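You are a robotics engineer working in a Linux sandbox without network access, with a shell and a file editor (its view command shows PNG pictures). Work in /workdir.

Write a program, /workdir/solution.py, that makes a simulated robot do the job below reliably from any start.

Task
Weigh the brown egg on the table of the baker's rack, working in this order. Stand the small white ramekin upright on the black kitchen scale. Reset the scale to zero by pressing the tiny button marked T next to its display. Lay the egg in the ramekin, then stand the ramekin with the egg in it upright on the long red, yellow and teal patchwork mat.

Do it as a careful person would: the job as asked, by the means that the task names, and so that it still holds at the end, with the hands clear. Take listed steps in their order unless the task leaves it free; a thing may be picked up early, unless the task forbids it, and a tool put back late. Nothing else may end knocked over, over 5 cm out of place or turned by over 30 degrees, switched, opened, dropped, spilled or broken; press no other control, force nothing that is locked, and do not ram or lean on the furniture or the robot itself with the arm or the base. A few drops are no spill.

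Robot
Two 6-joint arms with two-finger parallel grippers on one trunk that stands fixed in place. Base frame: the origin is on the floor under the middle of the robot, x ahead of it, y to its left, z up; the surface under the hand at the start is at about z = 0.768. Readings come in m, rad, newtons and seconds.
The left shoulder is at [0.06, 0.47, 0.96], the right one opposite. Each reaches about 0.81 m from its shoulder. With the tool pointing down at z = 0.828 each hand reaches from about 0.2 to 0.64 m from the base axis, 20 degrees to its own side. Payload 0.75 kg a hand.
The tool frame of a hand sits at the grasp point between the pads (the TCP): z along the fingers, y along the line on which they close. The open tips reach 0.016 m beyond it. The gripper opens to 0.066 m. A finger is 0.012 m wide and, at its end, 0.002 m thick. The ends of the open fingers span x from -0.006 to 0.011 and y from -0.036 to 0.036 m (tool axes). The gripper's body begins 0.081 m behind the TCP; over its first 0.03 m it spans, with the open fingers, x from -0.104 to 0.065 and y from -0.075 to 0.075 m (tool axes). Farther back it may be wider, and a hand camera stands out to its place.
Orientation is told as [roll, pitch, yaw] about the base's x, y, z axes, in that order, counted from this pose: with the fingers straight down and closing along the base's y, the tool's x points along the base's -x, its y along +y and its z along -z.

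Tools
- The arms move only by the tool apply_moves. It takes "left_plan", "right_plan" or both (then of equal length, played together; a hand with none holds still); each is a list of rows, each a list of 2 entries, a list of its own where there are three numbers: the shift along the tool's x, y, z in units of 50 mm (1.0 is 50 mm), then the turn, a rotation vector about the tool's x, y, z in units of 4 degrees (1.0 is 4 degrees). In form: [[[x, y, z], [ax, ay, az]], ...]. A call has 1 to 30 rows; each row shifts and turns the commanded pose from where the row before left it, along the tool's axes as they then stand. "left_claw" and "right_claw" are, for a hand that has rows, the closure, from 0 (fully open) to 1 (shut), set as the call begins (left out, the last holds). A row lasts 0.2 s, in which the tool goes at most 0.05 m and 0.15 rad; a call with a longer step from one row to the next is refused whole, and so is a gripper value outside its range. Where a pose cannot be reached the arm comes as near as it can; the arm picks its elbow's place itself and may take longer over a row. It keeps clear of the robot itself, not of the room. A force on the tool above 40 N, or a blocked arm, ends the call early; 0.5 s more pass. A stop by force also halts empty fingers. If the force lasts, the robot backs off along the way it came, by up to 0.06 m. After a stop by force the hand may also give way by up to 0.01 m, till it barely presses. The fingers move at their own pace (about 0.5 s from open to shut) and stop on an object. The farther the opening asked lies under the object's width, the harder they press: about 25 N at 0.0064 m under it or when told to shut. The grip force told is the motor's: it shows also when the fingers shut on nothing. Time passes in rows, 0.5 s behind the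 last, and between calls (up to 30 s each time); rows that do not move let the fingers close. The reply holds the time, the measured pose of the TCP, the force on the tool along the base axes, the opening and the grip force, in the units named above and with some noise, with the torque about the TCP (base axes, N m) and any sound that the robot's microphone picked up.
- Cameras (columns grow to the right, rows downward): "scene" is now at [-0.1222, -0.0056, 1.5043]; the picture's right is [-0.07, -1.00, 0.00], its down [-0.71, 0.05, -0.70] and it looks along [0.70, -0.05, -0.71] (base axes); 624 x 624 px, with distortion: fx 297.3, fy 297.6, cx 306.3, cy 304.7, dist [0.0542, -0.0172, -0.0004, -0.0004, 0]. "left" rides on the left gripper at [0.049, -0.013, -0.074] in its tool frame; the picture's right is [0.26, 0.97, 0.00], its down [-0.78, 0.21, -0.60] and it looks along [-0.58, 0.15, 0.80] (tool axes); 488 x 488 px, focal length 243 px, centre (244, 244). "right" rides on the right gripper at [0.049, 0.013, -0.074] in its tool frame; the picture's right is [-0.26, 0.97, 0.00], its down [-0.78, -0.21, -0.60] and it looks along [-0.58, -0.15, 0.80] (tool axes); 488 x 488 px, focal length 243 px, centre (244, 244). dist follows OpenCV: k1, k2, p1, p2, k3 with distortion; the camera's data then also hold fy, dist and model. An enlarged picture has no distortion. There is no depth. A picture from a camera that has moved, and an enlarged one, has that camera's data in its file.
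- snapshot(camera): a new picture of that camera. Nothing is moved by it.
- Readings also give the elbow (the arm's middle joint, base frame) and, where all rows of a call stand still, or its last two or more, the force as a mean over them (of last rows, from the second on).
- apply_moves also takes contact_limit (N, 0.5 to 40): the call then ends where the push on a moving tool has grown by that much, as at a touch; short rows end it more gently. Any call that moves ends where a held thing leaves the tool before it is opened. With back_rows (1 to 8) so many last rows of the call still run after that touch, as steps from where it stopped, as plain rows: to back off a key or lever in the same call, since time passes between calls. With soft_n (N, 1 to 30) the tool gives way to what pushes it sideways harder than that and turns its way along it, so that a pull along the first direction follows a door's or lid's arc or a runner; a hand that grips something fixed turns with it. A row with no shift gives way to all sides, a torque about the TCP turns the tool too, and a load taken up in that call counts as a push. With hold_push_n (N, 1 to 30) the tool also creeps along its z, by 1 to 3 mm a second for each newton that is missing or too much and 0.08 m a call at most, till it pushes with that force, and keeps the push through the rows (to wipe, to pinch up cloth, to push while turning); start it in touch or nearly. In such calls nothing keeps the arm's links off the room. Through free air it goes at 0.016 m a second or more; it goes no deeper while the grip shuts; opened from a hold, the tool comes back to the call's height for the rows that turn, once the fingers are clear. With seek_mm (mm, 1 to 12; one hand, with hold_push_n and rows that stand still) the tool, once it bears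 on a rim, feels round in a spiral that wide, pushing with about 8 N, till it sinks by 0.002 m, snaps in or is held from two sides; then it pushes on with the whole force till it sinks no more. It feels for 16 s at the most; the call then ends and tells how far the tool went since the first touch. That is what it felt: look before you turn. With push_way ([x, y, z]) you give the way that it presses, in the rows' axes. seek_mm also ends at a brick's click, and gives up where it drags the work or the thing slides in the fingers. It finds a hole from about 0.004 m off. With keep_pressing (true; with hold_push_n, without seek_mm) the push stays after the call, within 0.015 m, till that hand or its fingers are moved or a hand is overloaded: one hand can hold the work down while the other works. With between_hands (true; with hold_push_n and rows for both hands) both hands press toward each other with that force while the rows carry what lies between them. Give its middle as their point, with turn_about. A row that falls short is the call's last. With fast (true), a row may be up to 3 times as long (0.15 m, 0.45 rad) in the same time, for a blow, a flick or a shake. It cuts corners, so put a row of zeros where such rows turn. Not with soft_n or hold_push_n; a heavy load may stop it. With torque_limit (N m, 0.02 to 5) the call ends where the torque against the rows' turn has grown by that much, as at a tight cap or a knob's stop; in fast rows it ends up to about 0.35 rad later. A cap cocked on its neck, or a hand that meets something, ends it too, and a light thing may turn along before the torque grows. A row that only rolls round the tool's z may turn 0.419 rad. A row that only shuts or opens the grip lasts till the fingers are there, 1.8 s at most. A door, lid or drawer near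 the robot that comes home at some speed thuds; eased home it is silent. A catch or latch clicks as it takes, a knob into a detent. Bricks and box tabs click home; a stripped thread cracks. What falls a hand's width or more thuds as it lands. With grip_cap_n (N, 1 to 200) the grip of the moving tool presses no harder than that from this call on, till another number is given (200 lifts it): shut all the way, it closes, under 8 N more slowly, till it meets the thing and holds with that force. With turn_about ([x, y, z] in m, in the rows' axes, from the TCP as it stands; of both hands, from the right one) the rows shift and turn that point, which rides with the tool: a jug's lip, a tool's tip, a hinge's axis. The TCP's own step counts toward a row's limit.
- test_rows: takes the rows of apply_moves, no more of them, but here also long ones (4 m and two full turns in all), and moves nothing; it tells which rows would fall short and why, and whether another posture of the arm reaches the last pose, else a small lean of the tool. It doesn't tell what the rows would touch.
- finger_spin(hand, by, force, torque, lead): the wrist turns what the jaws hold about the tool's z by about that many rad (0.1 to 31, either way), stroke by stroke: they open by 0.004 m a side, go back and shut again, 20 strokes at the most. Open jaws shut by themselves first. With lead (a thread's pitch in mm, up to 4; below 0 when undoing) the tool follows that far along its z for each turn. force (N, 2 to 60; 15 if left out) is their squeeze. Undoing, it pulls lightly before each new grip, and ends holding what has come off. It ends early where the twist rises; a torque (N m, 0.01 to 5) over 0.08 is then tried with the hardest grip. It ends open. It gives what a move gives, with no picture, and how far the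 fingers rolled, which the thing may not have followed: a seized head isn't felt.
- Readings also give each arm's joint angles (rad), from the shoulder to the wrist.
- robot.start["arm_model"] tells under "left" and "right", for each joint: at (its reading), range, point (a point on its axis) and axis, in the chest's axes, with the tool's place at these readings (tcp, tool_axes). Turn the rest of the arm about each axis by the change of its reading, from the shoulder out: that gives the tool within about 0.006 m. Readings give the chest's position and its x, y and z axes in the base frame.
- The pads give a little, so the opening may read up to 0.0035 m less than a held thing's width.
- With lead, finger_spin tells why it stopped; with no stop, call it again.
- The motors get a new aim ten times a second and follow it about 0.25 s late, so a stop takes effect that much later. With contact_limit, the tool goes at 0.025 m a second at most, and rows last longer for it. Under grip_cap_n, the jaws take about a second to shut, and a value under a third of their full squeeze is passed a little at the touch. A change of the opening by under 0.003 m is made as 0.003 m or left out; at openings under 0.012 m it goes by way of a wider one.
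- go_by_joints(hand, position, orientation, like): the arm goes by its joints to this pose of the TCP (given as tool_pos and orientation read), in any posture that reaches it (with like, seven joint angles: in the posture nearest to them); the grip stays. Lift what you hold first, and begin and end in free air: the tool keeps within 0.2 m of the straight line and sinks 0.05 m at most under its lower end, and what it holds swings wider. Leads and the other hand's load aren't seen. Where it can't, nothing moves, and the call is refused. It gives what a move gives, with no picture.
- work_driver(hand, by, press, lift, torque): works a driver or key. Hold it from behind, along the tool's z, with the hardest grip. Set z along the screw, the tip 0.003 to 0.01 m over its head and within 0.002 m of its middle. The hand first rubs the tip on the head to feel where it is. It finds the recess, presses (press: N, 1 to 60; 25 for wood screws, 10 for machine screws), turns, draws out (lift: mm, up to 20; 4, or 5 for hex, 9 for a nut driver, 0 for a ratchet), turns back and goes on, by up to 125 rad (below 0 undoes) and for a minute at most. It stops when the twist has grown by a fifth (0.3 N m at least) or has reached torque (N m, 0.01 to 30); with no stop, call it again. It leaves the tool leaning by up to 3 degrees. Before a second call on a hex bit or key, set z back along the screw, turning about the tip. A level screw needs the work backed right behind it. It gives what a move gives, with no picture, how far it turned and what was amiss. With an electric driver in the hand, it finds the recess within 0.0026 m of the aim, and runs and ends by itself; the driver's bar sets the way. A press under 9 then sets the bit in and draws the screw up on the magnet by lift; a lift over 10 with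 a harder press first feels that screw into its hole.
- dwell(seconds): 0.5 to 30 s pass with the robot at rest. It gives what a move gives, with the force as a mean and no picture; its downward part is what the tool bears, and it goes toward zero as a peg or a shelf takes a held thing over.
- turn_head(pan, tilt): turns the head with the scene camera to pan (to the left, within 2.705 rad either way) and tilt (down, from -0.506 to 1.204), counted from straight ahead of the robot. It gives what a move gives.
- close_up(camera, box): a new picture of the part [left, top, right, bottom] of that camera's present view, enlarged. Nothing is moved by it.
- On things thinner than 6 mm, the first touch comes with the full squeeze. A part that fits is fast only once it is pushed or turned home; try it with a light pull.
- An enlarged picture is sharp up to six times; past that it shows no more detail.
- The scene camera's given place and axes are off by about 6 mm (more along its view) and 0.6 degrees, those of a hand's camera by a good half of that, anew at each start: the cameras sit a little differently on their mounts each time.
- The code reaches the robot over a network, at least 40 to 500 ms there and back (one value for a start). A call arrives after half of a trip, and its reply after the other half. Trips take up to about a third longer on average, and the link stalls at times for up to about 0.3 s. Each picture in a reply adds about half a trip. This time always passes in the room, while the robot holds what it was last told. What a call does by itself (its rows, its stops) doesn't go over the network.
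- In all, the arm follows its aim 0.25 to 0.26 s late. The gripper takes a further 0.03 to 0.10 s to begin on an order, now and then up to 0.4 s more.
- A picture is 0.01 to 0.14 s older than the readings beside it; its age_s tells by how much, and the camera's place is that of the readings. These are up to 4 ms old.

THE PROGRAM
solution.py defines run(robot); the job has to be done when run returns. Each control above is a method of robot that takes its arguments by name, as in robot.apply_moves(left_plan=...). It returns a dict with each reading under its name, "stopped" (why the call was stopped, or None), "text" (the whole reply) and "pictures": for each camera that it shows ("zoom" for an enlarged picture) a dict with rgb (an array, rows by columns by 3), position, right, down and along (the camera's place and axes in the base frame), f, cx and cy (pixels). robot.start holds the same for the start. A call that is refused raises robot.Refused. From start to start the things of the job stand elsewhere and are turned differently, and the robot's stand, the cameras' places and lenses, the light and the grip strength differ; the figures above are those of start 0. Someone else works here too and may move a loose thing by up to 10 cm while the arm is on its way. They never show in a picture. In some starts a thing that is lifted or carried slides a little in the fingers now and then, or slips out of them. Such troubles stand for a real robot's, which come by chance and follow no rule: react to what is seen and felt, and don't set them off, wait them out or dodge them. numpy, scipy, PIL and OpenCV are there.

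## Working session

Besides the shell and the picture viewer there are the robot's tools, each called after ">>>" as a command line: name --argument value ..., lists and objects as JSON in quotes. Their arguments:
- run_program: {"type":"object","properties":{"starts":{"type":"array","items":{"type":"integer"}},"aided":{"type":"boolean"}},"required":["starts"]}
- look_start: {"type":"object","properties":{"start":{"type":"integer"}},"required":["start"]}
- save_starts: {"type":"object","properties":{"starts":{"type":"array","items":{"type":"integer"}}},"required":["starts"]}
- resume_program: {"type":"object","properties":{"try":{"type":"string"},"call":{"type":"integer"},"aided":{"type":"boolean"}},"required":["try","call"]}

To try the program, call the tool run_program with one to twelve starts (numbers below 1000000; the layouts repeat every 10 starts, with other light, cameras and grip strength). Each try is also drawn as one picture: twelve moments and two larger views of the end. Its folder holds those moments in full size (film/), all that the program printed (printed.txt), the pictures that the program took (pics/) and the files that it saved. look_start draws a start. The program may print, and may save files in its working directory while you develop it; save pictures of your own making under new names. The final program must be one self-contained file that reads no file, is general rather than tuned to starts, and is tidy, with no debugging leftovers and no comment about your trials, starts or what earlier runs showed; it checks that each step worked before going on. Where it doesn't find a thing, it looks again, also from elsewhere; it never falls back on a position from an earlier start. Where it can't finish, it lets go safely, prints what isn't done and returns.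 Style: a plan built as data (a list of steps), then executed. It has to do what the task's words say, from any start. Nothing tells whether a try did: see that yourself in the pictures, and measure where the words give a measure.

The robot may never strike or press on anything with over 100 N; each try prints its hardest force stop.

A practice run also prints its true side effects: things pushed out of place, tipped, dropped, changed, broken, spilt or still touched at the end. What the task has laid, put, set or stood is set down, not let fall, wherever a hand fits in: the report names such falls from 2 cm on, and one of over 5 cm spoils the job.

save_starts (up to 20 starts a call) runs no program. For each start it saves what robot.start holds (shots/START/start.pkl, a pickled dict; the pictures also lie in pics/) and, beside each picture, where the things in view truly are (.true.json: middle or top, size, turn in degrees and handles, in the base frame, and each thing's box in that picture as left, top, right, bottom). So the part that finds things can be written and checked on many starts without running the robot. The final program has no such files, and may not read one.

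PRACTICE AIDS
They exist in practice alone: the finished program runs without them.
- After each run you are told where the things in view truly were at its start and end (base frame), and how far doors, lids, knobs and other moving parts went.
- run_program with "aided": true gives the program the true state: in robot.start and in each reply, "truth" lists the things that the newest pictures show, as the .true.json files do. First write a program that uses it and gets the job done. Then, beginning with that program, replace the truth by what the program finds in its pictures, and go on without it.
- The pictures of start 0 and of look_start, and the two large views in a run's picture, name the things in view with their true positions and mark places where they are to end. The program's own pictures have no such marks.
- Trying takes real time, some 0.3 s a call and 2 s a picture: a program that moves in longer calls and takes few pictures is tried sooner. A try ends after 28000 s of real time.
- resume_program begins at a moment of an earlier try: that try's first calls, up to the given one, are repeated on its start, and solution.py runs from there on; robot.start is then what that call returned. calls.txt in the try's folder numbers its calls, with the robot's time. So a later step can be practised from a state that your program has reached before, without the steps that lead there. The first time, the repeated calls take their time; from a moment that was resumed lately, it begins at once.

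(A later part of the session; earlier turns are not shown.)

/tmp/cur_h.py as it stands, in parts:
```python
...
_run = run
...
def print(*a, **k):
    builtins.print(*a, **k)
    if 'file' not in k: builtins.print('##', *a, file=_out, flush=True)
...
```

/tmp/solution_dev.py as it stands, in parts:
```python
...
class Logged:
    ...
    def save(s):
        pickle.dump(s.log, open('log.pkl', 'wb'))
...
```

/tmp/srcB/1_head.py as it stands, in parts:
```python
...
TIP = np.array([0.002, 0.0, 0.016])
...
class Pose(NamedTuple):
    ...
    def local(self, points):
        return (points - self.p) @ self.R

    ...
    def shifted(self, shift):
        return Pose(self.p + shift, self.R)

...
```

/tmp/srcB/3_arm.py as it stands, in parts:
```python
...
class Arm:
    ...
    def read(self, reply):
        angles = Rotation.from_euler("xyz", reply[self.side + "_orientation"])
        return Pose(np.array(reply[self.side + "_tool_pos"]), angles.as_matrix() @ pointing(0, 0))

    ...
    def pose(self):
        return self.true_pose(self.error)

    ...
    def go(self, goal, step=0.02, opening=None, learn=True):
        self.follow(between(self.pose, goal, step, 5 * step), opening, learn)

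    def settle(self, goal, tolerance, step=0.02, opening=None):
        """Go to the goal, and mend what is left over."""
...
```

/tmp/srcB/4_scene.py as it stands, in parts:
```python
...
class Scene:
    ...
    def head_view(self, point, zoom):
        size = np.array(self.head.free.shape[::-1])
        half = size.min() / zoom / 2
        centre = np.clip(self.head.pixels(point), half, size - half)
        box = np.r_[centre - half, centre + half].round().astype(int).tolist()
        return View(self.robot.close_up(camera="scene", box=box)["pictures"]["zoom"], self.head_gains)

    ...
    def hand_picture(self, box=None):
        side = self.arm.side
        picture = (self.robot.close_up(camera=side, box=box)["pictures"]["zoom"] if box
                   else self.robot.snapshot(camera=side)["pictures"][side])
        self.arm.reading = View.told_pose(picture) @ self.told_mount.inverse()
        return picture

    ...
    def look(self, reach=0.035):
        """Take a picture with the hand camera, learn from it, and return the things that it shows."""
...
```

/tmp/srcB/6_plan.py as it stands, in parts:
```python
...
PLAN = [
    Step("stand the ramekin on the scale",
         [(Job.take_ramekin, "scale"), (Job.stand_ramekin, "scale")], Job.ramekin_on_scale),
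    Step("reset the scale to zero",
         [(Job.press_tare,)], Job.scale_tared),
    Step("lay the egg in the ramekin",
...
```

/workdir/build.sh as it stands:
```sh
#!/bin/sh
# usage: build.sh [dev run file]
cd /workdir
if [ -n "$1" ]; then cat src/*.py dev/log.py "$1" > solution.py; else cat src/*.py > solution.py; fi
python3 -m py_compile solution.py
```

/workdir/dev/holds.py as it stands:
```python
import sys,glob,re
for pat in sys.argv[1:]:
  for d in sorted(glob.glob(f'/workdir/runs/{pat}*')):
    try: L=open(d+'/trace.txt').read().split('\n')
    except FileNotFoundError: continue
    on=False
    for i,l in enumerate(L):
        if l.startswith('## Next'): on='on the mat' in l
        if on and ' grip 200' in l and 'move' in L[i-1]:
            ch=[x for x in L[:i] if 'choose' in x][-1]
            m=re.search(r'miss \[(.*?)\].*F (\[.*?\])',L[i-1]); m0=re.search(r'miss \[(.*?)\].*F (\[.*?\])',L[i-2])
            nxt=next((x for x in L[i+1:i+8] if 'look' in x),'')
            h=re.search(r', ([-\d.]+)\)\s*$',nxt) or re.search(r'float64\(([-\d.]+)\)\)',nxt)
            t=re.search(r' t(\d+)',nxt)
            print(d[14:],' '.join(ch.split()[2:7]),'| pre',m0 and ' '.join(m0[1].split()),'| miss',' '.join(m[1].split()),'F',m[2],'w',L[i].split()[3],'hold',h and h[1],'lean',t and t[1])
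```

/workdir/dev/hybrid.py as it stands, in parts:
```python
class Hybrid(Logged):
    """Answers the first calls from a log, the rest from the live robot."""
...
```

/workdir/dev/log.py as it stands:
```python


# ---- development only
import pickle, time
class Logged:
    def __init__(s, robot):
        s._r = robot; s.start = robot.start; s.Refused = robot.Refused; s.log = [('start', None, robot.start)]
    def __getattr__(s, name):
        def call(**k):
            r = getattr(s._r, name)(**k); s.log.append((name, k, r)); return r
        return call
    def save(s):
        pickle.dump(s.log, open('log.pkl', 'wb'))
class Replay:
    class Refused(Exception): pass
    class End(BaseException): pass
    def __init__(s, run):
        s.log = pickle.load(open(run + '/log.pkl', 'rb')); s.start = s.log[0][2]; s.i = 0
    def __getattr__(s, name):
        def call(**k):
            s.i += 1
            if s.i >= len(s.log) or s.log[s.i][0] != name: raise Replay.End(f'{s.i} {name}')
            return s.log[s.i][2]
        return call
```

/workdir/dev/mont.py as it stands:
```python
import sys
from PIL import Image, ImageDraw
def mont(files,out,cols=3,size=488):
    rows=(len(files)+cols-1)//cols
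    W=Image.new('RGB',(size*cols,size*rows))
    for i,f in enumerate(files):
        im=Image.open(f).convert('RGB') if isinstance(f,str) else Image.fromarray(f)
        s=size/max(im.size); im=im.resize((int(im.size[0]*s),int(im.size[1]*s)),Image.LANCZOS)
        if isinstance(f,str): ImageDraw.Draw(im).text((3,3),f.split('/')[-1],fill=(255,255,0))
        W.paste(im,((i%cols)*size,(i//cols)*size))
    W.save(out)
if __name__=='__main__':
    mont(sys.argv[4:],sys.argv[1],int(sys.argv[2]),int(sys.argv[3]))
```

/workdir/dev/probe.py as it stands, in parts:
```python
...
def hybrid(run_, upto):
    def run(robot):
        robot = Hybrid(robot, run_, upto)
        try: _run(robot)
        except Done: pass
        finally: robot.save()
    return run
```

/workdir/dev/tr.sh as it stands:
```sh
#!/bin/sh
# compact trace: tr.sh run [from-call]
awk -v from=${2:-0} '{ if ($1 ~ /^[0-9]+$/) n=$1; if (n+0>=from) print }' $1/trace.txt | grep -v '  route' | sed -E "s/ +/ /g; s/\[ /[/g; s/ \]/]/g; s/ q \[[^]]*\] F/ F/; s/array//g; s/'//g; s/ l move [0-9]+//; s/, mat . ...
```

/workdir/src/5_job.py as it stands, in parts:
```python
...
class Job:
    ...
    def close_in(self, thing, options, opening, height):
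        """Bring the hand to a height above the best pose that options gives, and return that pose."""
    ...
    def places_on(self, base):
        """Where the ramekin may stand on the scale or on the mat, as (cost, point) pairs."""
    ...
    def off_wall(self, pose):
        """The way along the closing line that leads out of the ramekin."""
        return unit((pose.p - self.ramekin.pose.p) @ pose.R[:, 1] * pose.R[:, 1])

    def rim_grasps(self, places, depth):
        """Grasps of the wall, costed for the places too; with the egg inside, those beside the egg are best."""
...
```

>>> run_program --starts '[148,141,121,123,128,129]'

```text
start 148: the program ran to its end; ended at 189 s after 95 calls; force stops 0; side effects: none; picture: runs/042_start148/film.png
truly, at the start (base frame, m): ramekin middle [0.461, 0.071, 0.787], turned 180.0 degrees; kitchen scale pan top [0.538, 0.21, 0.788], turned -90.0 degrees; kitchen scale tare button middle [0.434, 0.155, 0.789], slid to -0.0 (shut 0.0, open 0.002); hen egg middle [0.622, 0.076, 0.791], turned 8.0 degrees; quilted table mat middle [0.481, -0.233, 0.773], its own corners [[0.552, -0.474, 0.773], [0.551, 0.002, 0.773], [0.413, 0.008, 0.773], [0.414, -0.469, 0.773]], 100% lying open; bread box door middle [0.614, -0.215, 0.882], turned to -0.0 degrees (shut 0.0, open 92.0); kitchen scale middle [0.52, 0.21, 0.779], turned -90.0 degrees; blue canning jar middle [0.665, -0.25, 1.181], turned 90.0 degrees
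truly, at the end (base frame, m): ramekin middle [0.478, -0.066, 0.793], turned -130.0 degrees; kitchen scale pan top [0.538, 0.21, 0.788], turned -90.0 degrees; hen egg middle [0.478, -0.066, 0.806], turned -6.0 degrees; quilted table mat middle [0.481, -0.233, 0.773], its own corners [[0.552, -0.474, 0.773], [0.551, 0.002, 0.773], [0.413, 0.008, 0.773], [0.414, -0.469, 0.773]], 100% lying open; kitchen scale middle [0.52, 0.21, 0.779], turned -90.0 degrees; bread box door middle [0.614, -0.215, 0.882], turned to -0.0 degrees (shut 0.0, open 92.0)
truly, parts that move: kitchen scale tare button slides from 0 (shut) to 2 (open) mm: -0 at the start, -0 to 2 on the way, -0 at the end; bread box door turns from 0 (shut) to 92 (open) degrees: -0 at the start, -0 to -0 on the way, -0 at the end; microwave stop button slides from 0 (shut) to 2 (open) mm: -0 at the start, -0 to -0 on the way, -0 at the end; microwave start button slides from 0 (shut) to 2 (open) mm: -0 at the start, -0 to -0 on the way, -0 at the end
Next: stand the ramekin on the scale
Next: reset the scale to zero
Next: lay the egg in the ramekin
Next: stand the ramekin with the egg on the mat
All steps are done.

start 141: the program ran to its end; ended at 220 s after 124 calls; force stops 0; side effects: none; picture: runs/042_start141/film.png
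truly, at the start (base frame, m): ramekin middle [0.36, 0.022, 0.787], turned 90.0 degrees; kitchen scale pan top [0.488, 0.16, 0.788], turned -90.0 degrees; kitchen scale tare button middle [0.384, 0.105, 0.789], slid to -0.0 (shut 0.0, open 0.002); hen egg middle [0.486, -0.009, 0.791], turned -14.0 degrees; quilted table mat middle [0.431, -0.282, 0.773], its own corners [[0.503, -0.524, 0.773], [0.501, -0.047, 0.773], [0.363, -0.042, 0.773], [0.364, -0.519, 0.773]], 100% lying open; kitchen scale middle [0.47, 0.16, 0.779], turned -90.0 degrees; bread box door middle [0.564, -0.265, 0.882], turned to -0.0 degrees (shut 0.0, open 92.0); blue canning jar middle [0.615, -0.3, 1.181], turned 90.0 degrees; mug middle [0.752, -0.145, 1.172], turned 165.0 degrees; bread box middle [0.689, -0.265, 0.884], turned -90.0 degrees
truly, at the end (base frame, m): ramekin middle [0.431, -0.108, 0.793], turned 10.0 degrees; kitchen scale pan top [0.488, 0.16, 0.788], turned -90.0 degrees; kitchen scale tare button middle [0.384, 0.105, 0.789], slid to -0.0 (shut 0.0, open 0.002); hen egg middle [0.431, -0.109, 0.806], turned -128.0 degrees; quilted table mat middle [0.431, -0.282, 0.773], its own corners [[0.503, -0.524, 0.773], [0.501, -0.047, 0.773], [0.363, -0.042, 0.773], [0.364, -0.519, 0.773]], 100% lying open; kitchen scale middle [0.47, 0.16, 0.779], turned -90.0 degrees; bread box door middle [0.564, -0.265, 0.882], turned to -0.0 degrees (shut 0.0, open 92.0); microwave stop button middle [0.501, 0.611, 1.068], slid to -0.0 (shut 0.0, open 0.002); microwave start button middle [0.539, 0.583, 1.068], slid to -0.0 (shut 0.0, open 0.002); microwave timer dial middle [0.512, 0.586, 1.15], turned to 0.0 degrees (shut 0.0, open 270.0); blue canning jar middle [0.615, -0.3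, 1.181], turned 90.0 degrees; microwave door middle [0.333, 0.747, 1.152], turned to 0.0 degrees (shut 0.0, open 100.0)
truly, parts that move: kitchen scale tare button slides from 0 (shut) to 2 (open) mm: -0 at the start, -0 to 2 on the way, -0 at the end; bread box door turns from 0 (shut) to 92 (open) degrees: -0 at the start, -0 to -0 on the way, -0 at the end; microwave stop button slides from 0 (shut) to 2 (open) mm: -0 at the start, -0 to -0 on the way, -0 at the end; microwave start button slides from 0 (shut) to 2 (open) mm: -0 at the start, -0 to -0 on the way, -0 at the end; microwave timer dial turns from 0 (shut) to 270 (open) degrees: 0 at the start, 0 to 0 on the way, 0 at the end; microwave door turns from 0 (shut) to 100 (open) degrees: 0 at the start, 0 to 0 on the way, 0 at the end
Next: stand the ramekin on the scale
Next: reset the scale to zero
Next: lay the egg in the ramekin
Next: stand the ramekin with the egg on the mat
Trouble: the fingers have too little of the rim
Next: stand the ramekin with the egg on the mat
All steps are done.

start 121: the program ran to its end; ended at 184 s after 103 calls; force stops 0; side effects: none; picture: runs/042_start121/film.png
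truly, at the start (base frame, m): ramekin middle [0.36, 0.022, 0.787], turned 90.0 degrees; kitchen scale pan top [0.488, 0.16, 0.788], turned -90.0 degrees; kitchen scale tare button middle [0.384, 0.105, 0.789], slid to -0.0 (shut 0.0, open 0.002); hen egg middle [0.486, -0.009, 0.791], turned -14.0 degrees; quilted table mat middle [0.431, -0.283, 0.773], its own corners [[0.502, -0.524, 0.773], [0.501, -0.048, 0.773], [0.363, -0.042, 0.773], [0.364, -0.519, 0.773]], 100% lying open; kitchen scale middle [0.47, 0.16, 0.779], turned -90.0 degrees; bread box door middle [0.564, -0.265, 0.882], turned to -0.0 degrees (shut 0.0, open 92.0); blue canning jar middle [0.615, -0.3, 1.181], turned 90.0 degrees; bread box middle [0.689, -0.265, 0.884], turned -90.0 degrees
truly, at the end (base frame, m): ramekin middle [0.433, -0.111, 0.793], turned 135.0 degrees; kitchen scale pan top [0.488, 0.16, 0.788], turned -90.0 degrees; kitchen scale tare button middle [0.384, 0.105, 0.789], slid to -0.0 (shut 0.0, open 0.002); hen egg middle [0.434, -0.112, 0.806], turned 1.0 degrees; quilted table mat middle [0.431, -0.283, 0.773], its own corners [[0.502, -0.524, 0.773], [0.501, -0.048, 0.773], [0.363, -0.042, 0.773], [0.364, -0.519, 0.773]], 100% lying open; kitchen scale middle [0.47, 0.16, 0.779], turned -90.0 degrees; bread box door middle [0.564, -0.265, 0.882], turned to -0.0 degrees (shut 0.0, open 92.0); microwave stop button middle [0.501, 0.611, 1.068], slid to -0.0 (shut 0.0, open 0.002); microwave start button middle [0.539, 0.583, 1.068], slid to -0.0 (shut 0.0, open 0.002); microwave timer dial middle [0.513, 0.586, 1.15], turned to 0.0 degrees (shut 0.0, open 270.0); blue canning jar middle [0.615, -0.3, 1.181], turned 90.0 degrees
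truly, parts that move: kitchen scale tare button slides from 0 (shut) to 2 (open) mm: -0 at the start, -0 to 2 on the way, -0 at the end; bread box door turns from 0 (shut) to 92 (open) degrees: -0 at the start, -0 to -0 on the way, -0 at the end; microwave stop button slides from 0 (shut) to 2 (open) mm: -0 at the start, -0 to -0 on the way, -0 at the end; microwave start button slides from 0 (shut) to 2 (open) mm: -0 at the start, -0 to -0 on the way, -0 at the end; microwave timer dial turns from 0 (shut) to 270 (open) degrees: 0 at the start, 0 to 0 on the way, 0 at the end
Next: stand the ramekin on the scale
Next: reset the scale to zero
Next: lay the egg in the ramekin
Next: stand the ramekin with the egg on the mat
All steps are done.

start 123: the program ran to its end; ended at 218 s after 98 calls; force stops 0; side effects: none; picture: runs/042_start123/film.png
truly, at the start (base frame, m): ramekin middle [0.408, 0.065, 0.787], turned 20.0 degrees; kitchen scale pan top [0.488, 0.21, 0.788], turned -90.0 degrees; kitchen scale tare button middle [0.384, 0.155, 0.789], slid to -0.0 (shut 0.0, open 0.002); hen egg middle [0.568, 0.052, 0.791], turned -59.0 degrees; quilted table mat middle [0.431, -0.233, 0.773], its own corners [[0.502, -0.474, 0.773], [0.501, 0.002, 0.773], [0.363, 0.008, 0.773], [0.364, -0.469, 0.773]], 100% lying open; bread box door middle [0.564, -0.215, 0.882], turned to -0.0 degrees (shut 0.0, open 92.0); kitchen scale middle [0.47, 0.21, 0.779], turned -90.0 degrees; blue canning jar middle [0.615, -0.25, 1.181], turned 90.0 degrees; bread box middle [0.689, -0.215, 0.884], turned -90.0 degrees
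truly, at the end (base frame, m): ramekin middle [0.432, -0.059, 0.793], turned -50.0 degrees; kitchen scale pan top [0.488, 0.21, 0.788], turned -90.0 degrees; hen egg middle [0.433, -0.06, 0.806], turned -87.0 degrees; quilted table mat middle [0.431, -0.233, 0.773], its own corners [[0.502, -0.474, 0.773], [0.501, 0.002, 0.773], [0.363, 0.008, 0.773], [0.364, -0.469, 0.773]], 100% lying open; kitchen scale middle [0.47, 0.21, 0.779], turned -90.0 degrees; bread box door middle [0.564, -0.215, 0.882], turned to -0.0 degrees (shut 0.0, open 92.0); microwave stop button middle [0.501, 0.661, 1.068], slid to -0.0 (shut 0.0, open 0.002); microwave start button middle [0.539, 0.633, 1.068], slid to -0.0 (shut 0.0, open 0.002); blue canning jar middle [0.615, -0.25, 1.181], turned 90.0 degrees; microwave timer dial middle [0.513, 0.636, 1.15], turned to 0.0 degrees (shut 0.0, open 270.0)
truly, parts that move: kitchen scale tare button slides from 0 (shut) to 2 (open) mm: -0 at the start, -0 to 2 on the way, -0 at the end; bread box door turns from 0 (shut) to 92 (open) degrees: -0 at the start, -0 to -0 on the way, -0 at the end; microwave stop button slides from 0 (shut) to 2 (open) mm: -0 at the start, -0 to -0 on the way, -0 at the end; microwave start button slides from 0 (shut) to 2 (open) mm: -0 at the start, -0 to -0 on the way, -0 at the end; microwave timer dial turns from 0 (shut) to 270 (open) degrees: 0 at the start, 0 to 0 on the way, 0 at the end
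Next: stand the ramekin on the scale
Next: reset the scale to zero
Next: lay the egg in the ramekin
Next: stand the ramekin with the egg on the mat
All steps are done.

start 128: the program ran to its end; ended at 212 s after 104 calls; force stops 0; side effects: none; picture: runs/042_start128/film.png
truly, at the start (base frame, m): ramekin middle [0.461, 0.071, 0.787], turned 180.0 degrees; kitchen scale pan top [0.538, 0.21, 0.788], turned -90.0 degrees; kitchen scale tare button middle [0.434, 0.155, 0.789], slid to -0.0 (shut 0.0, open 0.002); hen egg middle [0.622, 0.076, 0.791], turned 8.0 degrees; quilted table mat middle [0.481, -0.233, 0.773], its own corners [[0.552, -0.474, 0.773], [0.551, 0.002, 0.773], [0.413, 0.008, 0.773], [0.414, -0.469, 0.773]], 100% lying open; bread box door middle [0.614, -0.215, 0.882], turned to -0.0 degrees (shut 0.0, open 92.0); kitchen scale middle [0.52, 0.21, 0.779], turned -90.0 degrees; blue canning jar middle [0.665, -0.25, 1.181], turned 90.0 degrees
truly, at the end (base frame, m): ramekin middle [0.473, -0.067, 0.793], turned -145.0 degrees; kitchen scale pan top [0.538, 0.21, 0.788], turned -90.0 degrees; hen egg middle [0.474, -0.067, 0.806], turned -15.0 degrees; quilted table mat middle [0.481, -0.233, 0.773], its own corners [[0.552, -0.474, 0.773], [0.551, 0.002, 0.773], [0.413, 0.008, 0.773], [0.414, -0.469, 0.773]], 100% lying open; kitchen scale middle [0.52, 0.21, 0.779], turned -90.0 degrees; bread box door middle [0.614, -0.215, 0.882], turned to -0.0 degrees (shut 0.0, open 92.0)
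truly, parts that move: kitchen scale tare button slides from 0 (shut) to 2 (open) mm: -0 at the start, -0 to 2 on the way, -0 at the end; bread box door turns from 0 (shut) to 92 (open) degrees: -0 at the start, -0 to -0 on the way, -0 at the end; microwave stop button slides from 0 (shut) to 2 (open) mm: -0 at the start, -0 to -0 on the way, -0 at the end; microwave start button slides from 0 (shut) to 2 (open) mm: -0 at the start, -0 to -0 on the way, -0 at the end
Next: stand the ramekin on the scale
Next: reset the scale to zero
Next: lay the egg in the ramekin
Next: stand the ramekin with the egg on the mat
All steps are done.

start 129: the program ran to its end; ended at 234 s after 115 calls; force stops 0; side effects: none; picture: runs/042_start129/film.png
truly, at the start (base frame, m): ramekin middle [0.413, 0.073, 0.787], turned 7.0 degrees; kitchen scale pan top [0.538, 0.21, 0.788], turned -90.0 degrees; kitchen scale tare button middle [0.434, 0.155, 0.789], slid to -0.0 (shut 0.0, open 0.002); hen egg middle [0.69, 0.09, 0.791], turned -98.0 degrees; quilted table mat middle [0.481, -0.233, 0.773], its own corners [[0.552, -0.474, 0.773], [0.551, 0.002, 0.773], [0.413, 0.008, 0.773], [0.414, -0.469, 0.773]], 100% lying open; bread box door middle [0.614, -0.215, 0.882], turned to -0.0 degrees (shut 0.0, open 92.0); blue canning jar middle [0.665, -0.25, 1.181], turned 90.0 degrees; kitchen scale middle [0.52, 0.21, 0.779], turned -90.0 degrees
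truly, at the end (base frame, m): ramekin middle [0.476, -0.066, 0.793], turned 33.0 degrees; kitchen scale pan top [0.538, 0.21, 0.788], turned -90.0 degrees; kitchen scale tare button middle [0.434, 0.155, 0.789], slid to -0.0 (shut 0.0, open 0.002); hen egg middle [0.478, -0.067, 0.806], turned -17.0 degrees; quilted table mat middle [0.481, -0.232, 0.773], its own corners [[0.552, -0.474, 0.773], [0.551, 0.002, 0.773], [0.413, 0.008, 0.773], [0.414, -0.469, 0.773]], 100% lying open; kitchen scale middle [0.52, 0.21, 0.779], turned -90.0 degrees; bread box door middle [0.614, -0.215, 0.882], turned to -0.0 degrees (shut 0.0, open 92.0)
truly, parts that move: kitchen scale tare button slides from 0 (shut) to 2 (open) mm: -0 at the start, -0 to 2 on the way, -0 at the end; bread box door turns from 0 (shut) to 92 (open) degrees: -0 at the start, -0 to -0 on the way, -0 at the end; microwave stop button slides from 0 (shut) to 2 (open) mm: -0 at the start, -0 to -0 on the way, -0 at the end; microwave start button slides from 0 (shut) to 2 (open) mm: -0 at the start, -0 to -0 on the way, -0 at the end
Next: stand the ramekin on the scale
Next: reset the scale to zero
Next: lay the egg in the ramekin
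Next: stand the ramekin with the egg on the mat
All steps are done.
```

```bash
cd /workdir && python3 dev/holds.py 042; for d in runs/042*; do echo $d; grep -B3 -A0 " grip 200" $d/trace.txt | tail -4 | sed -E "s/ +/ /g; s/ l move [0-9]+//; s/ t [0-9.]+$//" | cut -c1-150; done; grep -h "hangs" runs/042*/trace.txt
```

```text
042_start121 c14.3 az -55 tilt 35 | pre 1.9 -0.3 4. | miss 1.8 -0.5 3.6 F [1.4, -1.2, -0.9] w 0.0102 hold 27.3 lean 0
042_start123 c12.1 az 9 tilt 25 | pre -0.2 -0.5 2.7 | miss 0.4 -0.8 3. F [-2.3, 1.8, -0.6] w 0.0065 hold 28.6 lean 2
042_start128 c13.2 az -48 tilt 30 | pre 1.4 0.7 2.4 | miss 0.6 -0.7 2. F [-1.3, -0.4, -1.4] w 0.0063 hold 27.9 lean 0
042_start129 c13.1 az -46 tilt 30 | pre 1.7 0.2 4.7 | miss 2. -0.3 4.4 F [6.2, -1.6, 1.7] w 0.0064 hold 29.4 lean 0
042_start141 c15.4 az -17 tilt 30 | pre 3. -2.1 7.6 | miss 2.8 -2.2 7.2 F [-0.4, -1.1, -0.6] w 0.009 hold 31.8 lean 0
042_start141 c15.9 az 43 tilt 35 | pre 1.2 -1.4 5.3 | miss 0.8 -0.8 5.2 F [-13.9, 15.4, -0.5] w 0.0097 hold 30.2 lean 0
042_start148 c13.2 az -58 tilt 30 | pre 1.2 -0.1 4.5 | miss 0.7 -0.3 4.1 F [-9.2, 3.1, -0.6] w 0.0097 hold 29.7 lean 0
runs/042_start121
74 [526. 181.3 843.2] miss [ 0.7 -0.8 0. ] q [-2. 2. -4. 5. -1. -3.] F [-0.9, -0.6, -2.7] w 0.0207
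75 [526. 181.3 826.2] miss [ 1.9 -0.3 4. ] q [ -1. -6. -4. 16. -1. -17.] F [3.6, -1.3, 0.8] w 0.0207
76 [526. 181.3 826.2] miss [ 1.8 -0.5 3.6] q [ 0. -5. -2. -0. -3. -2.] F [1.4, -1.2, -0.9] w 0.0126
77 grip 200 0.0102 22.8
runs/042_start123
78 [489.5 178.8 844.4] miss [-0.5 -0.6 -0.7] q [-2. 2. -0. 3. 0. -9.] F [-1.7, 4.1, -2.3] w 0.0214
79 [489.5 178.8 827.4] miss [-0.2 -0.5 2.7] q [-0. -7. 2. -2. -0. 0.] F [-6.1, 5.6, -1.1] w 0.0214
80 [489.5 178.8 827.4] miss [ 0.4 -0.8 3. ] q [ 0. -6. 0. -4. -1. 3.] F [-2.3, 1.8, -0.6] w 0.0135
81 grip 200 0.0065 33.5
runs/042_start128
84 [579.3 229. 843.9] miss [-0.8 0.1 0.4] q [-1. -3. 4. 3. -1. 2.] F [-9.9, 4.0, -2.1] w 0.0206
85 [579.3 229. 826.9] miss [1.4 0.7 2.4] q [ 0. -4. -1. 10. -2. -11.] F [-9.1, 4.1, -0.7] w 0.0206
86 [579.3 229. 826.9] miss [ 0.6 -0.7 2. ] q [-1. -3. -3. 2. 2. -7.] F [-1.3, -0.4, -1.4] w 0.0129
87 grip 200 0.0063 32.8
runs/042_start129
95 [580.2 247.3 843.9] miss [-0.8 -0.8 0.1] q [-3. -2. 1. 7. -1. -1.] F [-6.6, 2.0, -2.8] w 0.0209
96 [580.2 247.3 826.9] miss [1.7 0.2 4.7] q [ 4. -8. 0. -16. -1. 18.] F [-3.1, 1.1, 2.3] w 0.0209
97 [580.2 247.3 826.9] miss [ 2. -0.3 4.4] q [ 2. -7. 0. -12. -5. 12.] F [6.2, -1.6, 1.7] w 0.013
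98 grip 200 0.0064 33.7
runs/042_start141
103 [521.9 114.6 843.3] miss [ 0.3 -0.8 -0.4] q [-0. -0. 1. 0. -5. -3.] F [13.0, -16.0, -0.2] w 0.0209
104 [521.9 114.6 826.3] miss [ 1.2 -1.4 5.3] q [-0. -9. -1. 1. -2. 2.] F [-6.6, 6.8, -0.4] w 0.0211
105 [521.9 114.6 826.3] miss [ 0.8 -0.8 5.2] q [-1. -8. -2. 2. 3. 0.] F [-13.9, 15.4, -0.5] w 0.0129
106 grip 200 0.0097 32.3
runs/042_start148
75 [561.4 240.2 843.9] miss [0.2 0.7 1. ] q [ 1. -3. 2. -1. -0. -1.] F [0.1, -0.5, -1.8] w 0.0212
76 [561.4 240.2 826.9] miss [ 1.2 -0.1 4.5] q [ 1. -8. 1. -4. -2. 7.] F [-2.7, -0.5, 0.5] w 0.0212
77 [561.4 240.2 826.9] miss [ 0.7 -0.3 4.1] q [-1. -8. -1. 5. 1. -5.] F [-9.2, 3.1, -0.6] w 0.0131
78 grip 200 0.0097 33.2
89 hangs? True [0.69, 0.24] 254
97 hangs? False [-0.22, 0.84] 259
92 hangs? False [0.35, 0.91] 255
98 hangs? False [-0.01, 0.73] 214
109 hangs? False [0.34, 0.98] 302
92 hangs? False [0.63, 0.98] 236
118 hangs? False [0.3, 0.79] 222
89 hangs? False [0.33, 0.71] 270
```

```bash
cd /workdir && sed "s/on='on the mat' in l/on='on the scale' in l/" dev/holds.py > /tmp/h2.py && python3 /tmp/h2.py 036 042 | cut -c1-150; dev/tr.sh runs/042_start141 74 190 | sed -n 1,32p
```

```text
036_start120 c1.0 az -60 tilt 10 | pre -0.3 0.2 1.3 | miss 0.2 0. 1.4 F [1.1, -0.4, -1.6] w 0.0067 hold 18.4 lean 3
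036_start121 c0.9 az -65 tilt 10 | pre 0.3 -1.3 1.5 | miss -0.4 0.6 -1.4 F [-6.1, 8.7, -3.7] w 0.0065 hold 16.0 lean 1
036_start122 c0.9 az -58 tilt 10 | pre -1. 0.4 1.2 | miss -0.7 0.5 1.6 F [-2.6, 7.5, -1.8] w 0.0065 hold 19.3 lean 5
036_start123 c0.8 az -60 tilt 5 | pre 0. 2. 0.3 | miss -1.3 -0.4 -0.4 F [-5.6, 7.4, -1.9] w 0.0086 hold 18.2 lean 6
036_start124 c1.1 az -55 tilt 15 | pre 0.4 -0.9 2.5 | miss 0.4 -1.1 1.5 F [-10.3, 12.0, -1.6] w 0.0075 hold 19.2 lean 6
036_start125 c0.8 az -67 tilt 10 | pre 0.3 -0.8 0.9 | miss 0.1 0.1 1.1 F [-2.6, 5.7, -1.7] w 0.0097 hold 19.6 lean 4
036_start126 c0.9 az -67 tilt 10 | pre -0.6 -1.1 1.3 | miss -0.3 0.7 1.3 F [-3.2, 5.7, -2.1] w 0.0065 hold 18.2 lean 0
036_start127 c0.6 az -50 tilt 5 | pre 0.1 -0.3 0.2 | miss -0.1 -0.4 0.6 F [6.0, -9.4, -1.4] w 0.0097 hold 17.9 lean 1
036_start128 c1.5 az -49 tilt 20 | pre -0. -0.4 0.2 | miss -0.5 -0.6 0.5 F [-2.7, 4.0, -1.8] w 0.0098 hold 19.1 lean 2
036_start129 c1.3 az -59 tilt 15 | pre 1. 0.6 0.3 | miss -0.1 -0.6 0.7 F [0.9, -0.9, -0.5] w 0.0064 hold 18.7 lean 3
042_start121 c0.9 az -65 tilt 10 | pre -0.2 -0.4 1.4 | miss 0.4 -0.4 1.2 F [-0.3, 3.8, -3.6] w 0.0065 hold 18.4 lean 1
042_start123 c0.8 az -50 tilt 10 | pre -0.2 0.5 -0.6 | miss 0.8 -0.5 1.2 F [2.8, -2.9, -0.8] w 0.0065 hold 19.7 lean 4
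042_start128 c1.0 az -54 tilt 10 | pre 0.2 0.6 1.4 | miss 0.2 -1.3 3.3 F [-9.4, 9.5, -0.9] w 0.0095 hold 21.3 lean 1
042_start129 c0.9 az -47 tilt 10 | pre 0.3 -0.4 1.9 | miss -0.2 -0.7 -0.5 F [2.6, -5.3, -2.8] w 0.009 hold 16.8 lean 1
042_start141 c0.9 az -66 tilt 10 | pre -0.8 1.3 -0.2 | miss 1. -0.8 0.1 F [4.6, -7.8, -2.0] w 0.0066 hold 17.1 lean 1
042_start148 c1.0 az -55 tilt 10 | pre 0.6 -0.6 2.7 | miss -0.1 -0.3 1.2 F [-4.7, 4.7, -2.0] w 0.0092 hold 18.9 lean 1
74 [484.8 180.4 895.1] miss [-0.6 1.4 -3.6] F [-2.0, 1.4, -1.5] w 0.066
75 look 0.1s [ramekin [501.2 141.8 788.] y30 t0] e [-0.2 0. 0.2 1.1 -0.3 -0.7] [5.2 -11.9 -2.] 
 choose 1.0s c15.4 az -17 tilt 30 q [-0.63, 0.71, 1.55, 0.41, 0.43, -0.68]
76 [507.4 173.4 858.8] miss [-1.6 0.6 -0.9] F [-0.5, 1.2, -3.0] w 0.0212
77 look 0.0s [ramekin [501.2 142. 788.] y30 t0] e [-0.3 0. 0.2 1.2 -0.3 -1.] [5.2 -12.1 -1.8] 
78 [507.4 173.5 843.8] miss [1.5 -0. 0.4] F [1.8, -1.2, -3.3] w 0.0212
79 [507.4 173.5 843.8] miss [0.9 -1.5 2.5] F [1.6, -1.1, -1.3] w 0.0212
80 [507.4 173.5 843.8] miss [0.3 0.7 -0.3] F [-2.1, 2.6, -2.4] w 0.0212
81 [507.4 173.5 826.8] miss [3. -2.1 7.6] F [-5.6, 4.4, 1.4] w 0.0211
82 [507.4 173.5 826.8] miss [2.8 -2.2 7.2] F [-0.4, -1.1, -0.6] w 0.0133
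83 grip 200 0.009 32.8
84 [510.6 171.9 848.2] miss [1.2 -0.7 -0.6] F [2.9, -1.6, -0.6] w 0.009
85 look 0.0s [ramekin [508.4 140.1 801.6] y30 t0] e [-0.3 0. 0.2 1.2 -0.3 -1.] [5.2 -12.1 -1.8] (([19.4, -30.8, 42.3]), np.float64(31.8))
## Trouble: the fingers have too little of the rim
86 grip 200 0.009 33.0
87 [505.3 172.5 848.5] miss [-0. -1. 0.] F [-0.6, 2.1, -2.2] w 0.0088
88 [505.3 171.5 832.6] miss [1.1 -0.4 1.3] F [7.6, -4.2, -1.3] w 0.0088
89 [507. 173. 833.9] miss [-0.5 -0.5 2.5] F [-5.0, 3.0, -1.8] w 0.016
91 [507. 173. 851.9] miss [1. -0.2 2.5] F [6.4, -4.7, 0.2] w 0.0159
92 hangs? False [0.63, 0.98] 236
93 [507. 173. 863.9] miss [0. -0.7 2.] F [2.8, -3.8, 0.5] w 0.0159
94 [250. 330. 990.] miss [-1.1 -1.9 1.2] F [-3.8, 1.3, -0.4] w 0.0159
 filled True 0.331
98 survey 0.5s [scale [391.2 148.2 787.9] y-0 t0, ramekin [502.8 140.5 788.] y30 t0, egg [502.8 140.5 820.] y14 t37
## Next: stand the ramekin with the egg on the mat
 choose 1.3s c15.8 az 43 tilt 35 q [-0.84, 1.15, 0.74, 0.61, 1.33, -1.77]
99 [501.2 95. 892.2] miss [-0.9 0.9 0.8] F [-2.1, 3.5, -2.6] w 0.0658
100 look 0.1s [ramekin [502.8 140.3 788.] y30 t0] e [-0.2 0.1 0.2 0.6 -0.1 -0.6] [5.3 -11.4 -1.8] 
 choose 1.4s c15.9 az 43 tilt 35 q [-0.84, 1.15, 0.73, 0.62, 1.33, -1.77]
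101 [522. 114.4 858.3] miss [0.1 -1.4 -0.7] F [-3.2, 2.7, -1.3] w 0.0209
102 look 0.1s [ramekin [502.7 140.4 788.] y30 t0] e [-0.2 0. 0.3 0.5 0.1 -0.7] [5.7 -11.9 -1.8] 
103 [521.9 114.6 843.3] miss [0.3 -0.8 -0.4] F [13.0, -16.0, -0.2] w 0.0209
```

```bash
cd /workdir && cat dev/hybrid.py; dev/tr.sh runs/042_start141 66 150 | sed -n 1,12p; sed -n 66,78p runs/042_start141/calls.txt
```

```text
class Hybrid(Logged):
    """Answers the first calls from a log, the rest from the live robot."""
    def __init__(s, robot, run, upto):
        Logged.__init__(s, robot)
        s.old = pickle.load(open('/workdir/' + run + '/log.pkl', 'rb')); s.upto = upto
        s.start = s.old[0][2]; s.log = [s.old[0]]
    def __getattr__(s, name):
        live = Logged.__getattr__(s, name)
        def call(**k):
            i = len(s.log)
            if i > s.upto: return live(**k)
            assert s.old[i][0] == name, (i, name, s.old[i][0])
            s.log.append(s.old[i]); return s.old[i][2]
        return call
66 [503.7 141.2 852.4] miss [0.4 0.6 2.6] F [-9.6, 6.5, -2.5] w 0.0491
67 [504.1 141.7 855.] miss [0.2 -0.2 -0.5] F [-2.9, 2.8, -2.7] w 0.0592
68 [503.7 141.2 868.4] miss [-0. -0.5 1.6] F [-5.6, 4.6, -3.5] w 0.0592
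69 [250. 330. 990.] miss [0.3 -0.9 1.1] F [2.2, -1.9, 4.9] w 0.0592
 filled True 0.333
72 survey 0.3s [scale [391.4 148.4 787.9] y-0 t0, ramekin [502.6 141.8 788.] y30 t0, egg [502.6 141.8 820.] y14 t37
73 zero? False
## Next: stand the ramekin with the egg on the mat
 choose 1.0s c15.5 az -17 tilt 30 q [-0.63, 0.71, 1.54, 0.41, 0.43, -0.69]
74 [484.8 180.4 895.1] miss [-0.6 1.4 -3.6] F [-2.0, 1.4, -1.5] w 0.066
75 look 0.1s [ramekin [501.2 141.8 788.] y30 t0] e [-0.2 0. 0.2 1.1 -0.3 -0.7] [5.2 -11.9 -2.] 
 choose 1.0s c15.4 az -17 tilt 30 q [-0.63, 0.71, 1.55, 0.41, 0.43, -0.68]
66 121.5 s apply_moves
67 123.6 s apply_moves
68 125.6 s apply_moves
69 131.3 s apply_moves
70 131.4 s close_up
71 131.8 s close_up
72 132.0 s close_up
73 132.1 s close_up
74 138.4 s apply_moves
75 138.5 s snapshot
76 141.4 s apply_moves
77 141.5 s snapshot
78 143.8 s apply_moves
```

```bash
cd /workdir && cat > dev/exp_rim.py <<'E'
exec(open('/workdir/dev/hybrid.py').read())
class Stop(BaseException): pass
_tr = Job.take_ramekin
def take_ramekin(self, bound_for):
    if not self.scene.nested: return _tr(self, bound_for)
    arm, scene, ramekin = self.arm, self.scene, self.ramekin
    places = self.places_on(scene.mat)
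    grasp = self.close_in(ramekin, lambda: self.rim_grasps(places, 0.011), 0.021, 0.032)
    offset = grasp.p - ramekin.pose.p
    for shift, opening in VARIANTS:
        g = Pose(ramekin.pose.p + offset, grasp.R); g = g.shifted(shift * self.off_wall(g))
        arm.settle(g.shifted(0.017 * Z), 0.0015, 0.004, opening)
        arm.go(g, 0.003, learn=False)
        m = (arm.pose.p - g.p) * 1000
        scene.head_view(ramekin.pose.p + 0.03 * Z, 9); scene.hand_picture([150, 90, 330, 270])
        was = ramekin.pose.p; scene.look()
        print(shift, opening, 'miss', m.round(1), 'tip', (ramekin.pose.local(arm.pose(TIP))[2] * 1000).round(1), 'moved', ((ramekin.pose.p - was) * 1000).round(1))
        arm.go(g.shifted(0.032 * Z), 0.006); scene.look()
    raise Stop()
PLAN[3].actions[0] = (take_ramekin, 'mat')
VARIANTS = [(0.0025, 0.019), (0, 0.021), (0.004, 0.021), (0, 0.021), (0.0025, 0.021), (0, 0.016)]
def run(robot):
    robot = Hybrid(robot, 'runs/042_start141', 73)
    try: _run(robot)
    except Stop: pass
    finally: robot.save()
E
./build.sh dev/exp_rim.py
```

```text
(no output)
```

>>> resume_program --try "042_start141" --call 73

```text
start 141: the program crashed; ended at 132 s after 0 calls; force stops 0; side effects: none; picture: runs/043_start141/film.png
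truly, at the start (base frame, m): ramekin middle [0.36, 0.022, 0.787], turned 90.0 degrees; kitchen scale pan top [0.488, 0.16, 0.788], turned -90.0 degrees; kitchen scale tare button middle [0.384, 0.105, 0.789], slid to -0.0 (shut 0.0, open 0.002); hen egg middle [0.486, -0.009, 0.791], turned -14.0 degrees; quilted table mat middle [0.431, -0.282, 0.773], its own corners [[0.503, -0.524, 0.773], [0.501, -0.047, 0.773], [0.363, -0.042, 0.773], [0.364, -0.519, 0.773]], 100% lying open; kitchen scale middle [0.47, 0.16, 0.779], turned -90.0 degrees; bread box door middle [0.564, -0.265, 0.882], turned to -0.0 degrees (shut 0.0, open 92.0); blue canning jar middle [0.615, -0.3, 1.181], turned 90.0 degrees; mug middle [0.752, -0.145, 1.172], turned 165.0 degrees; bread box middle [0.689, -0.265, 0.884], turned -90.0 degrees
truly, at the end (base frame, m): ramekin middle [0.496, 0.154, 0.805], turned 122.0 degrees; kitchen scale pan top [0.488, 0.16, 0.788], turned -90.0 degrees; kitchen scale tare button middle [0.384, 0.105, 0.789], slid to -0.0 (shut 0.0, open 0.002); hen egg middle [0.497, 0.154, 0.82], turned -8.0 degrees; quilted table mat middle [0.431, -0.282, 0.773], its own corners [[0.503, -0.524, 0.773], [0.501, -0.047, 0.773], [0.363, -0.042, 0.773], [0.364, -0.519, 0.773]], 100% lying open; kitchen scale middle [0.47, 0.16, 0.779], turned -90.0 degrees; bread box door middle [0.564, -0.265, 0.882], turned to -0.0 degrees (shut 0.0, open 92.0); microwave stop button middle [0.501, 0.611, 1.068], slid to -0.0 (shut 0.0, open 0.002); microwave start button middle [0.539, 0.583, 1.068], slid to -0.0 (shut 0.0, open 0.002); microwave timer dial middle [0.512, 0.586, 1.15], turned to 0.0 degrees (shut 0.0, open 270.0); blue canning jar middle [0.615, -0.3, 1.181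], turned 90.0 degrees; microwave door middle [0.333, 0.747, 1.152], turned to 0.0 degrees (shut 0.0, open 100.0)
truly, parts that move: kitchen scale tare button slides from 0 (shut) to 2 (open) mm: -0 at the start, -0 to 2 on the way, -0 at the end; bread box door turns from 0 (shut) to 92 (open) degrees: -0 at the start, -0 to -0 on the way, -0 at the end; microwave stop button slides from 0 (shut) to 2 (open) mm: -0 at the start, -0 to -0 on the way, -0 at the end; microwave start button slides from 0 (shut) to 2 (open) mm: -0 at the start, -0 to -0 on the way, -0 at the end; microwave timer dial turns from 0 (shut) to 270 (open) degrees: 0 at the start, 0 to 0 on the way, 0 at the end; microwave door turns from 0 (shut) to 100 (open) degrees: 0 at the start, 0 to 0 on the way, 0 at the end
Traceback (most recent call last):
  File "solution.py", line 1724, in run
    try: _run(robot)
         ^^^^
NameError: name '_run' is not defined. Did you mean: 'run'?
```

```bash
cd /workdir && sed -i "1s|.*|_run = run\nexec(open('/workdir/dev/hybrid.py').read())|" dev/exp_rim.py && ./build.sh dev/exp_rim.py
```

```text
(no output)
```

>>> resume_program --try "042_start141" --call 73

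```text
start 141: the program ran to its end; ended at 204 s after 49 calls; force stops 0; side effects: none; picture: runs/044_start141/film.png
truly, at the start (base frame, m): ramekin middle [0.36, 0.022, 0.787], turned 90.0 degrees; kitchen scale pan top [0.488, 0.16, 0.788], turned -90.0 degrees; kitchen scale tare button middle [0.384, 0.105, 0.789], slid to -0.0 (shut 0.0, open 0.002); hen egg middle [0.486, -0.009, 0.791], turned -14.0 degrees; quilted table mat middle [0.431, -0.282, 0.773], its own corners [[0.503, -0.524, 0.773], [0.501, -0.047, 0.773], [0.363, -0.042, 0.773], [0.364, -0.519, 0.773]], 100% lying open; kitchen scale middle [0.47, 0.16, 0.779], turned -90.0 degrees; bread box door middle [0.564, -0.265, 0.882], turned to -0.0 degrees (shut 0.0, open 92.0); blue canning jar middle [0.615, -0.3, 1.181], turned 90.0 degrees; mug middle [0.752, -0.145, 1.172], turned 165.0 degrees; bread box middle [0.689, -0.265, 0.884], turned -90.0 degrees
truly, at the end (base frame, m): ramekin middle [0.513, 0.139, 0.805], turned 137.0 degrees; kitchen scale pan top [0.488, 0.16, 0.788], turned -90.0 degrees; kitchen scale tare button middle [0.384, 0.105, 0.789], slid to -0.0 (shut 0.0, open 0.002); hen egg middle [0.514, 0.138, 0.818], turned -11.0 degrees; quilted table mat middle [0.431, -0.282, 0.773], its own corners [[0.503, -0.524, 0.773], [0.501, -0.047, 0.773], [0.363, -0.042, 0.773], [0.364, -0.519, 0.773]], 100% lying open; kitchen scale middle [0.47, 0.16, 0.779], turned -90.0 degrees; bread box door middle [0.564, -0.265, 0.882], turned to -0.0 degrees (shut 0.0, open 92.0); mug middle [0.752, 0.185, 1.172], turned -165.0 degrees; blue canning jar middle [0.615, -0.3, 1.181], turned 90.0 degrees; mug middle [0.751, 0.02, 1.172], turned -180.0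 degrees
truly, parts that move: kitchen scale tare button slides from 0 (shut) to 2 (open) mm: -0 at the start, -0 to -0 on the way, -0 at the end; bread box door turns from 0 (shut) to 92 (open) degrees: -0 at the start, -0 to -0 on the way, -0 at the end; microwave stop button slides from 0 (shut) to 2 (open) mm: -0 at the start, -0 to -0 on the way, -0 at the end; microwave start button slides from 0 (shut) to 2 (open) mm: -0 at the start, -0 to -0 on the way, -0 at the end; microwave timer dial turns from 0 (shut) to 270 (open) degrees: 0 at the start, 0 to 0 on the way, 0 at the end; microwave door turns from 0 (shut) to 100 (open) degrees: 0 at the start, 0 to 0 on the way, 0 at the end
Next: stand the ramekin on the scale
Next: reset the scale to zero
Next: lay the egg in the ramekin
Next: stand the ramekin with the egg on the mat
0.0025 0.019 miss [ 2.1 -1.6  7.6] tip 32.6 moved [ 3.3 -2.3 -0.1]
0 0.021 miss [ 2.3 -1.2  6.4] tip 30.9 moved [ 3.6 -5.5  0. ]
0.004 0.021 miss [ 2.9 -0.5  4.4] tip 28.9 moved [ 4.7 -0.5  0. ]
0 0.021 miss [ 3.2 -1.   4. ] tip 28.5 moved [ 3.6 -4.8 -0.1]
0.0025 0.021 miss [ 1.8 -0.9  4.3] tip 27.9 moved [ 0.1 -0.6 -0.1]
0 0.016 miss [ 0.7 -0.4  3.6] tip 28.0 moved [-0.1 -0.3 -0. ]
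```

```bash
cd /workdir && ls runs/044_start141/pics/*zoom.png | tr '\n' ' '; python3 dev/mont.py m0.png 4 400 $(ls runs/044_start141/pics/*zoom.png | tail -12)
```

```text
runs/044_start141/pics/092_zoom.png runs/044_start141/pics/101_zoom.png runs/044_start141/pics/102_zoom.png runs/044_start141/pics/108_zoom.png runs/044_start141/pics/109_zoom.png runs/044_start141/pics/118_zoom.png runs/044_start141/pics/119_zoom.png runs/044_start141/pics/127_zoom.png runs/044_start141/pics/128_zoom.png runs/044_start141/pics/136_zoom.png runs/044_start141/pics/137_zoom.png runs/044_start141/pics/143_zoom.png runs/044_start141/pics/144_zoom.png 
```

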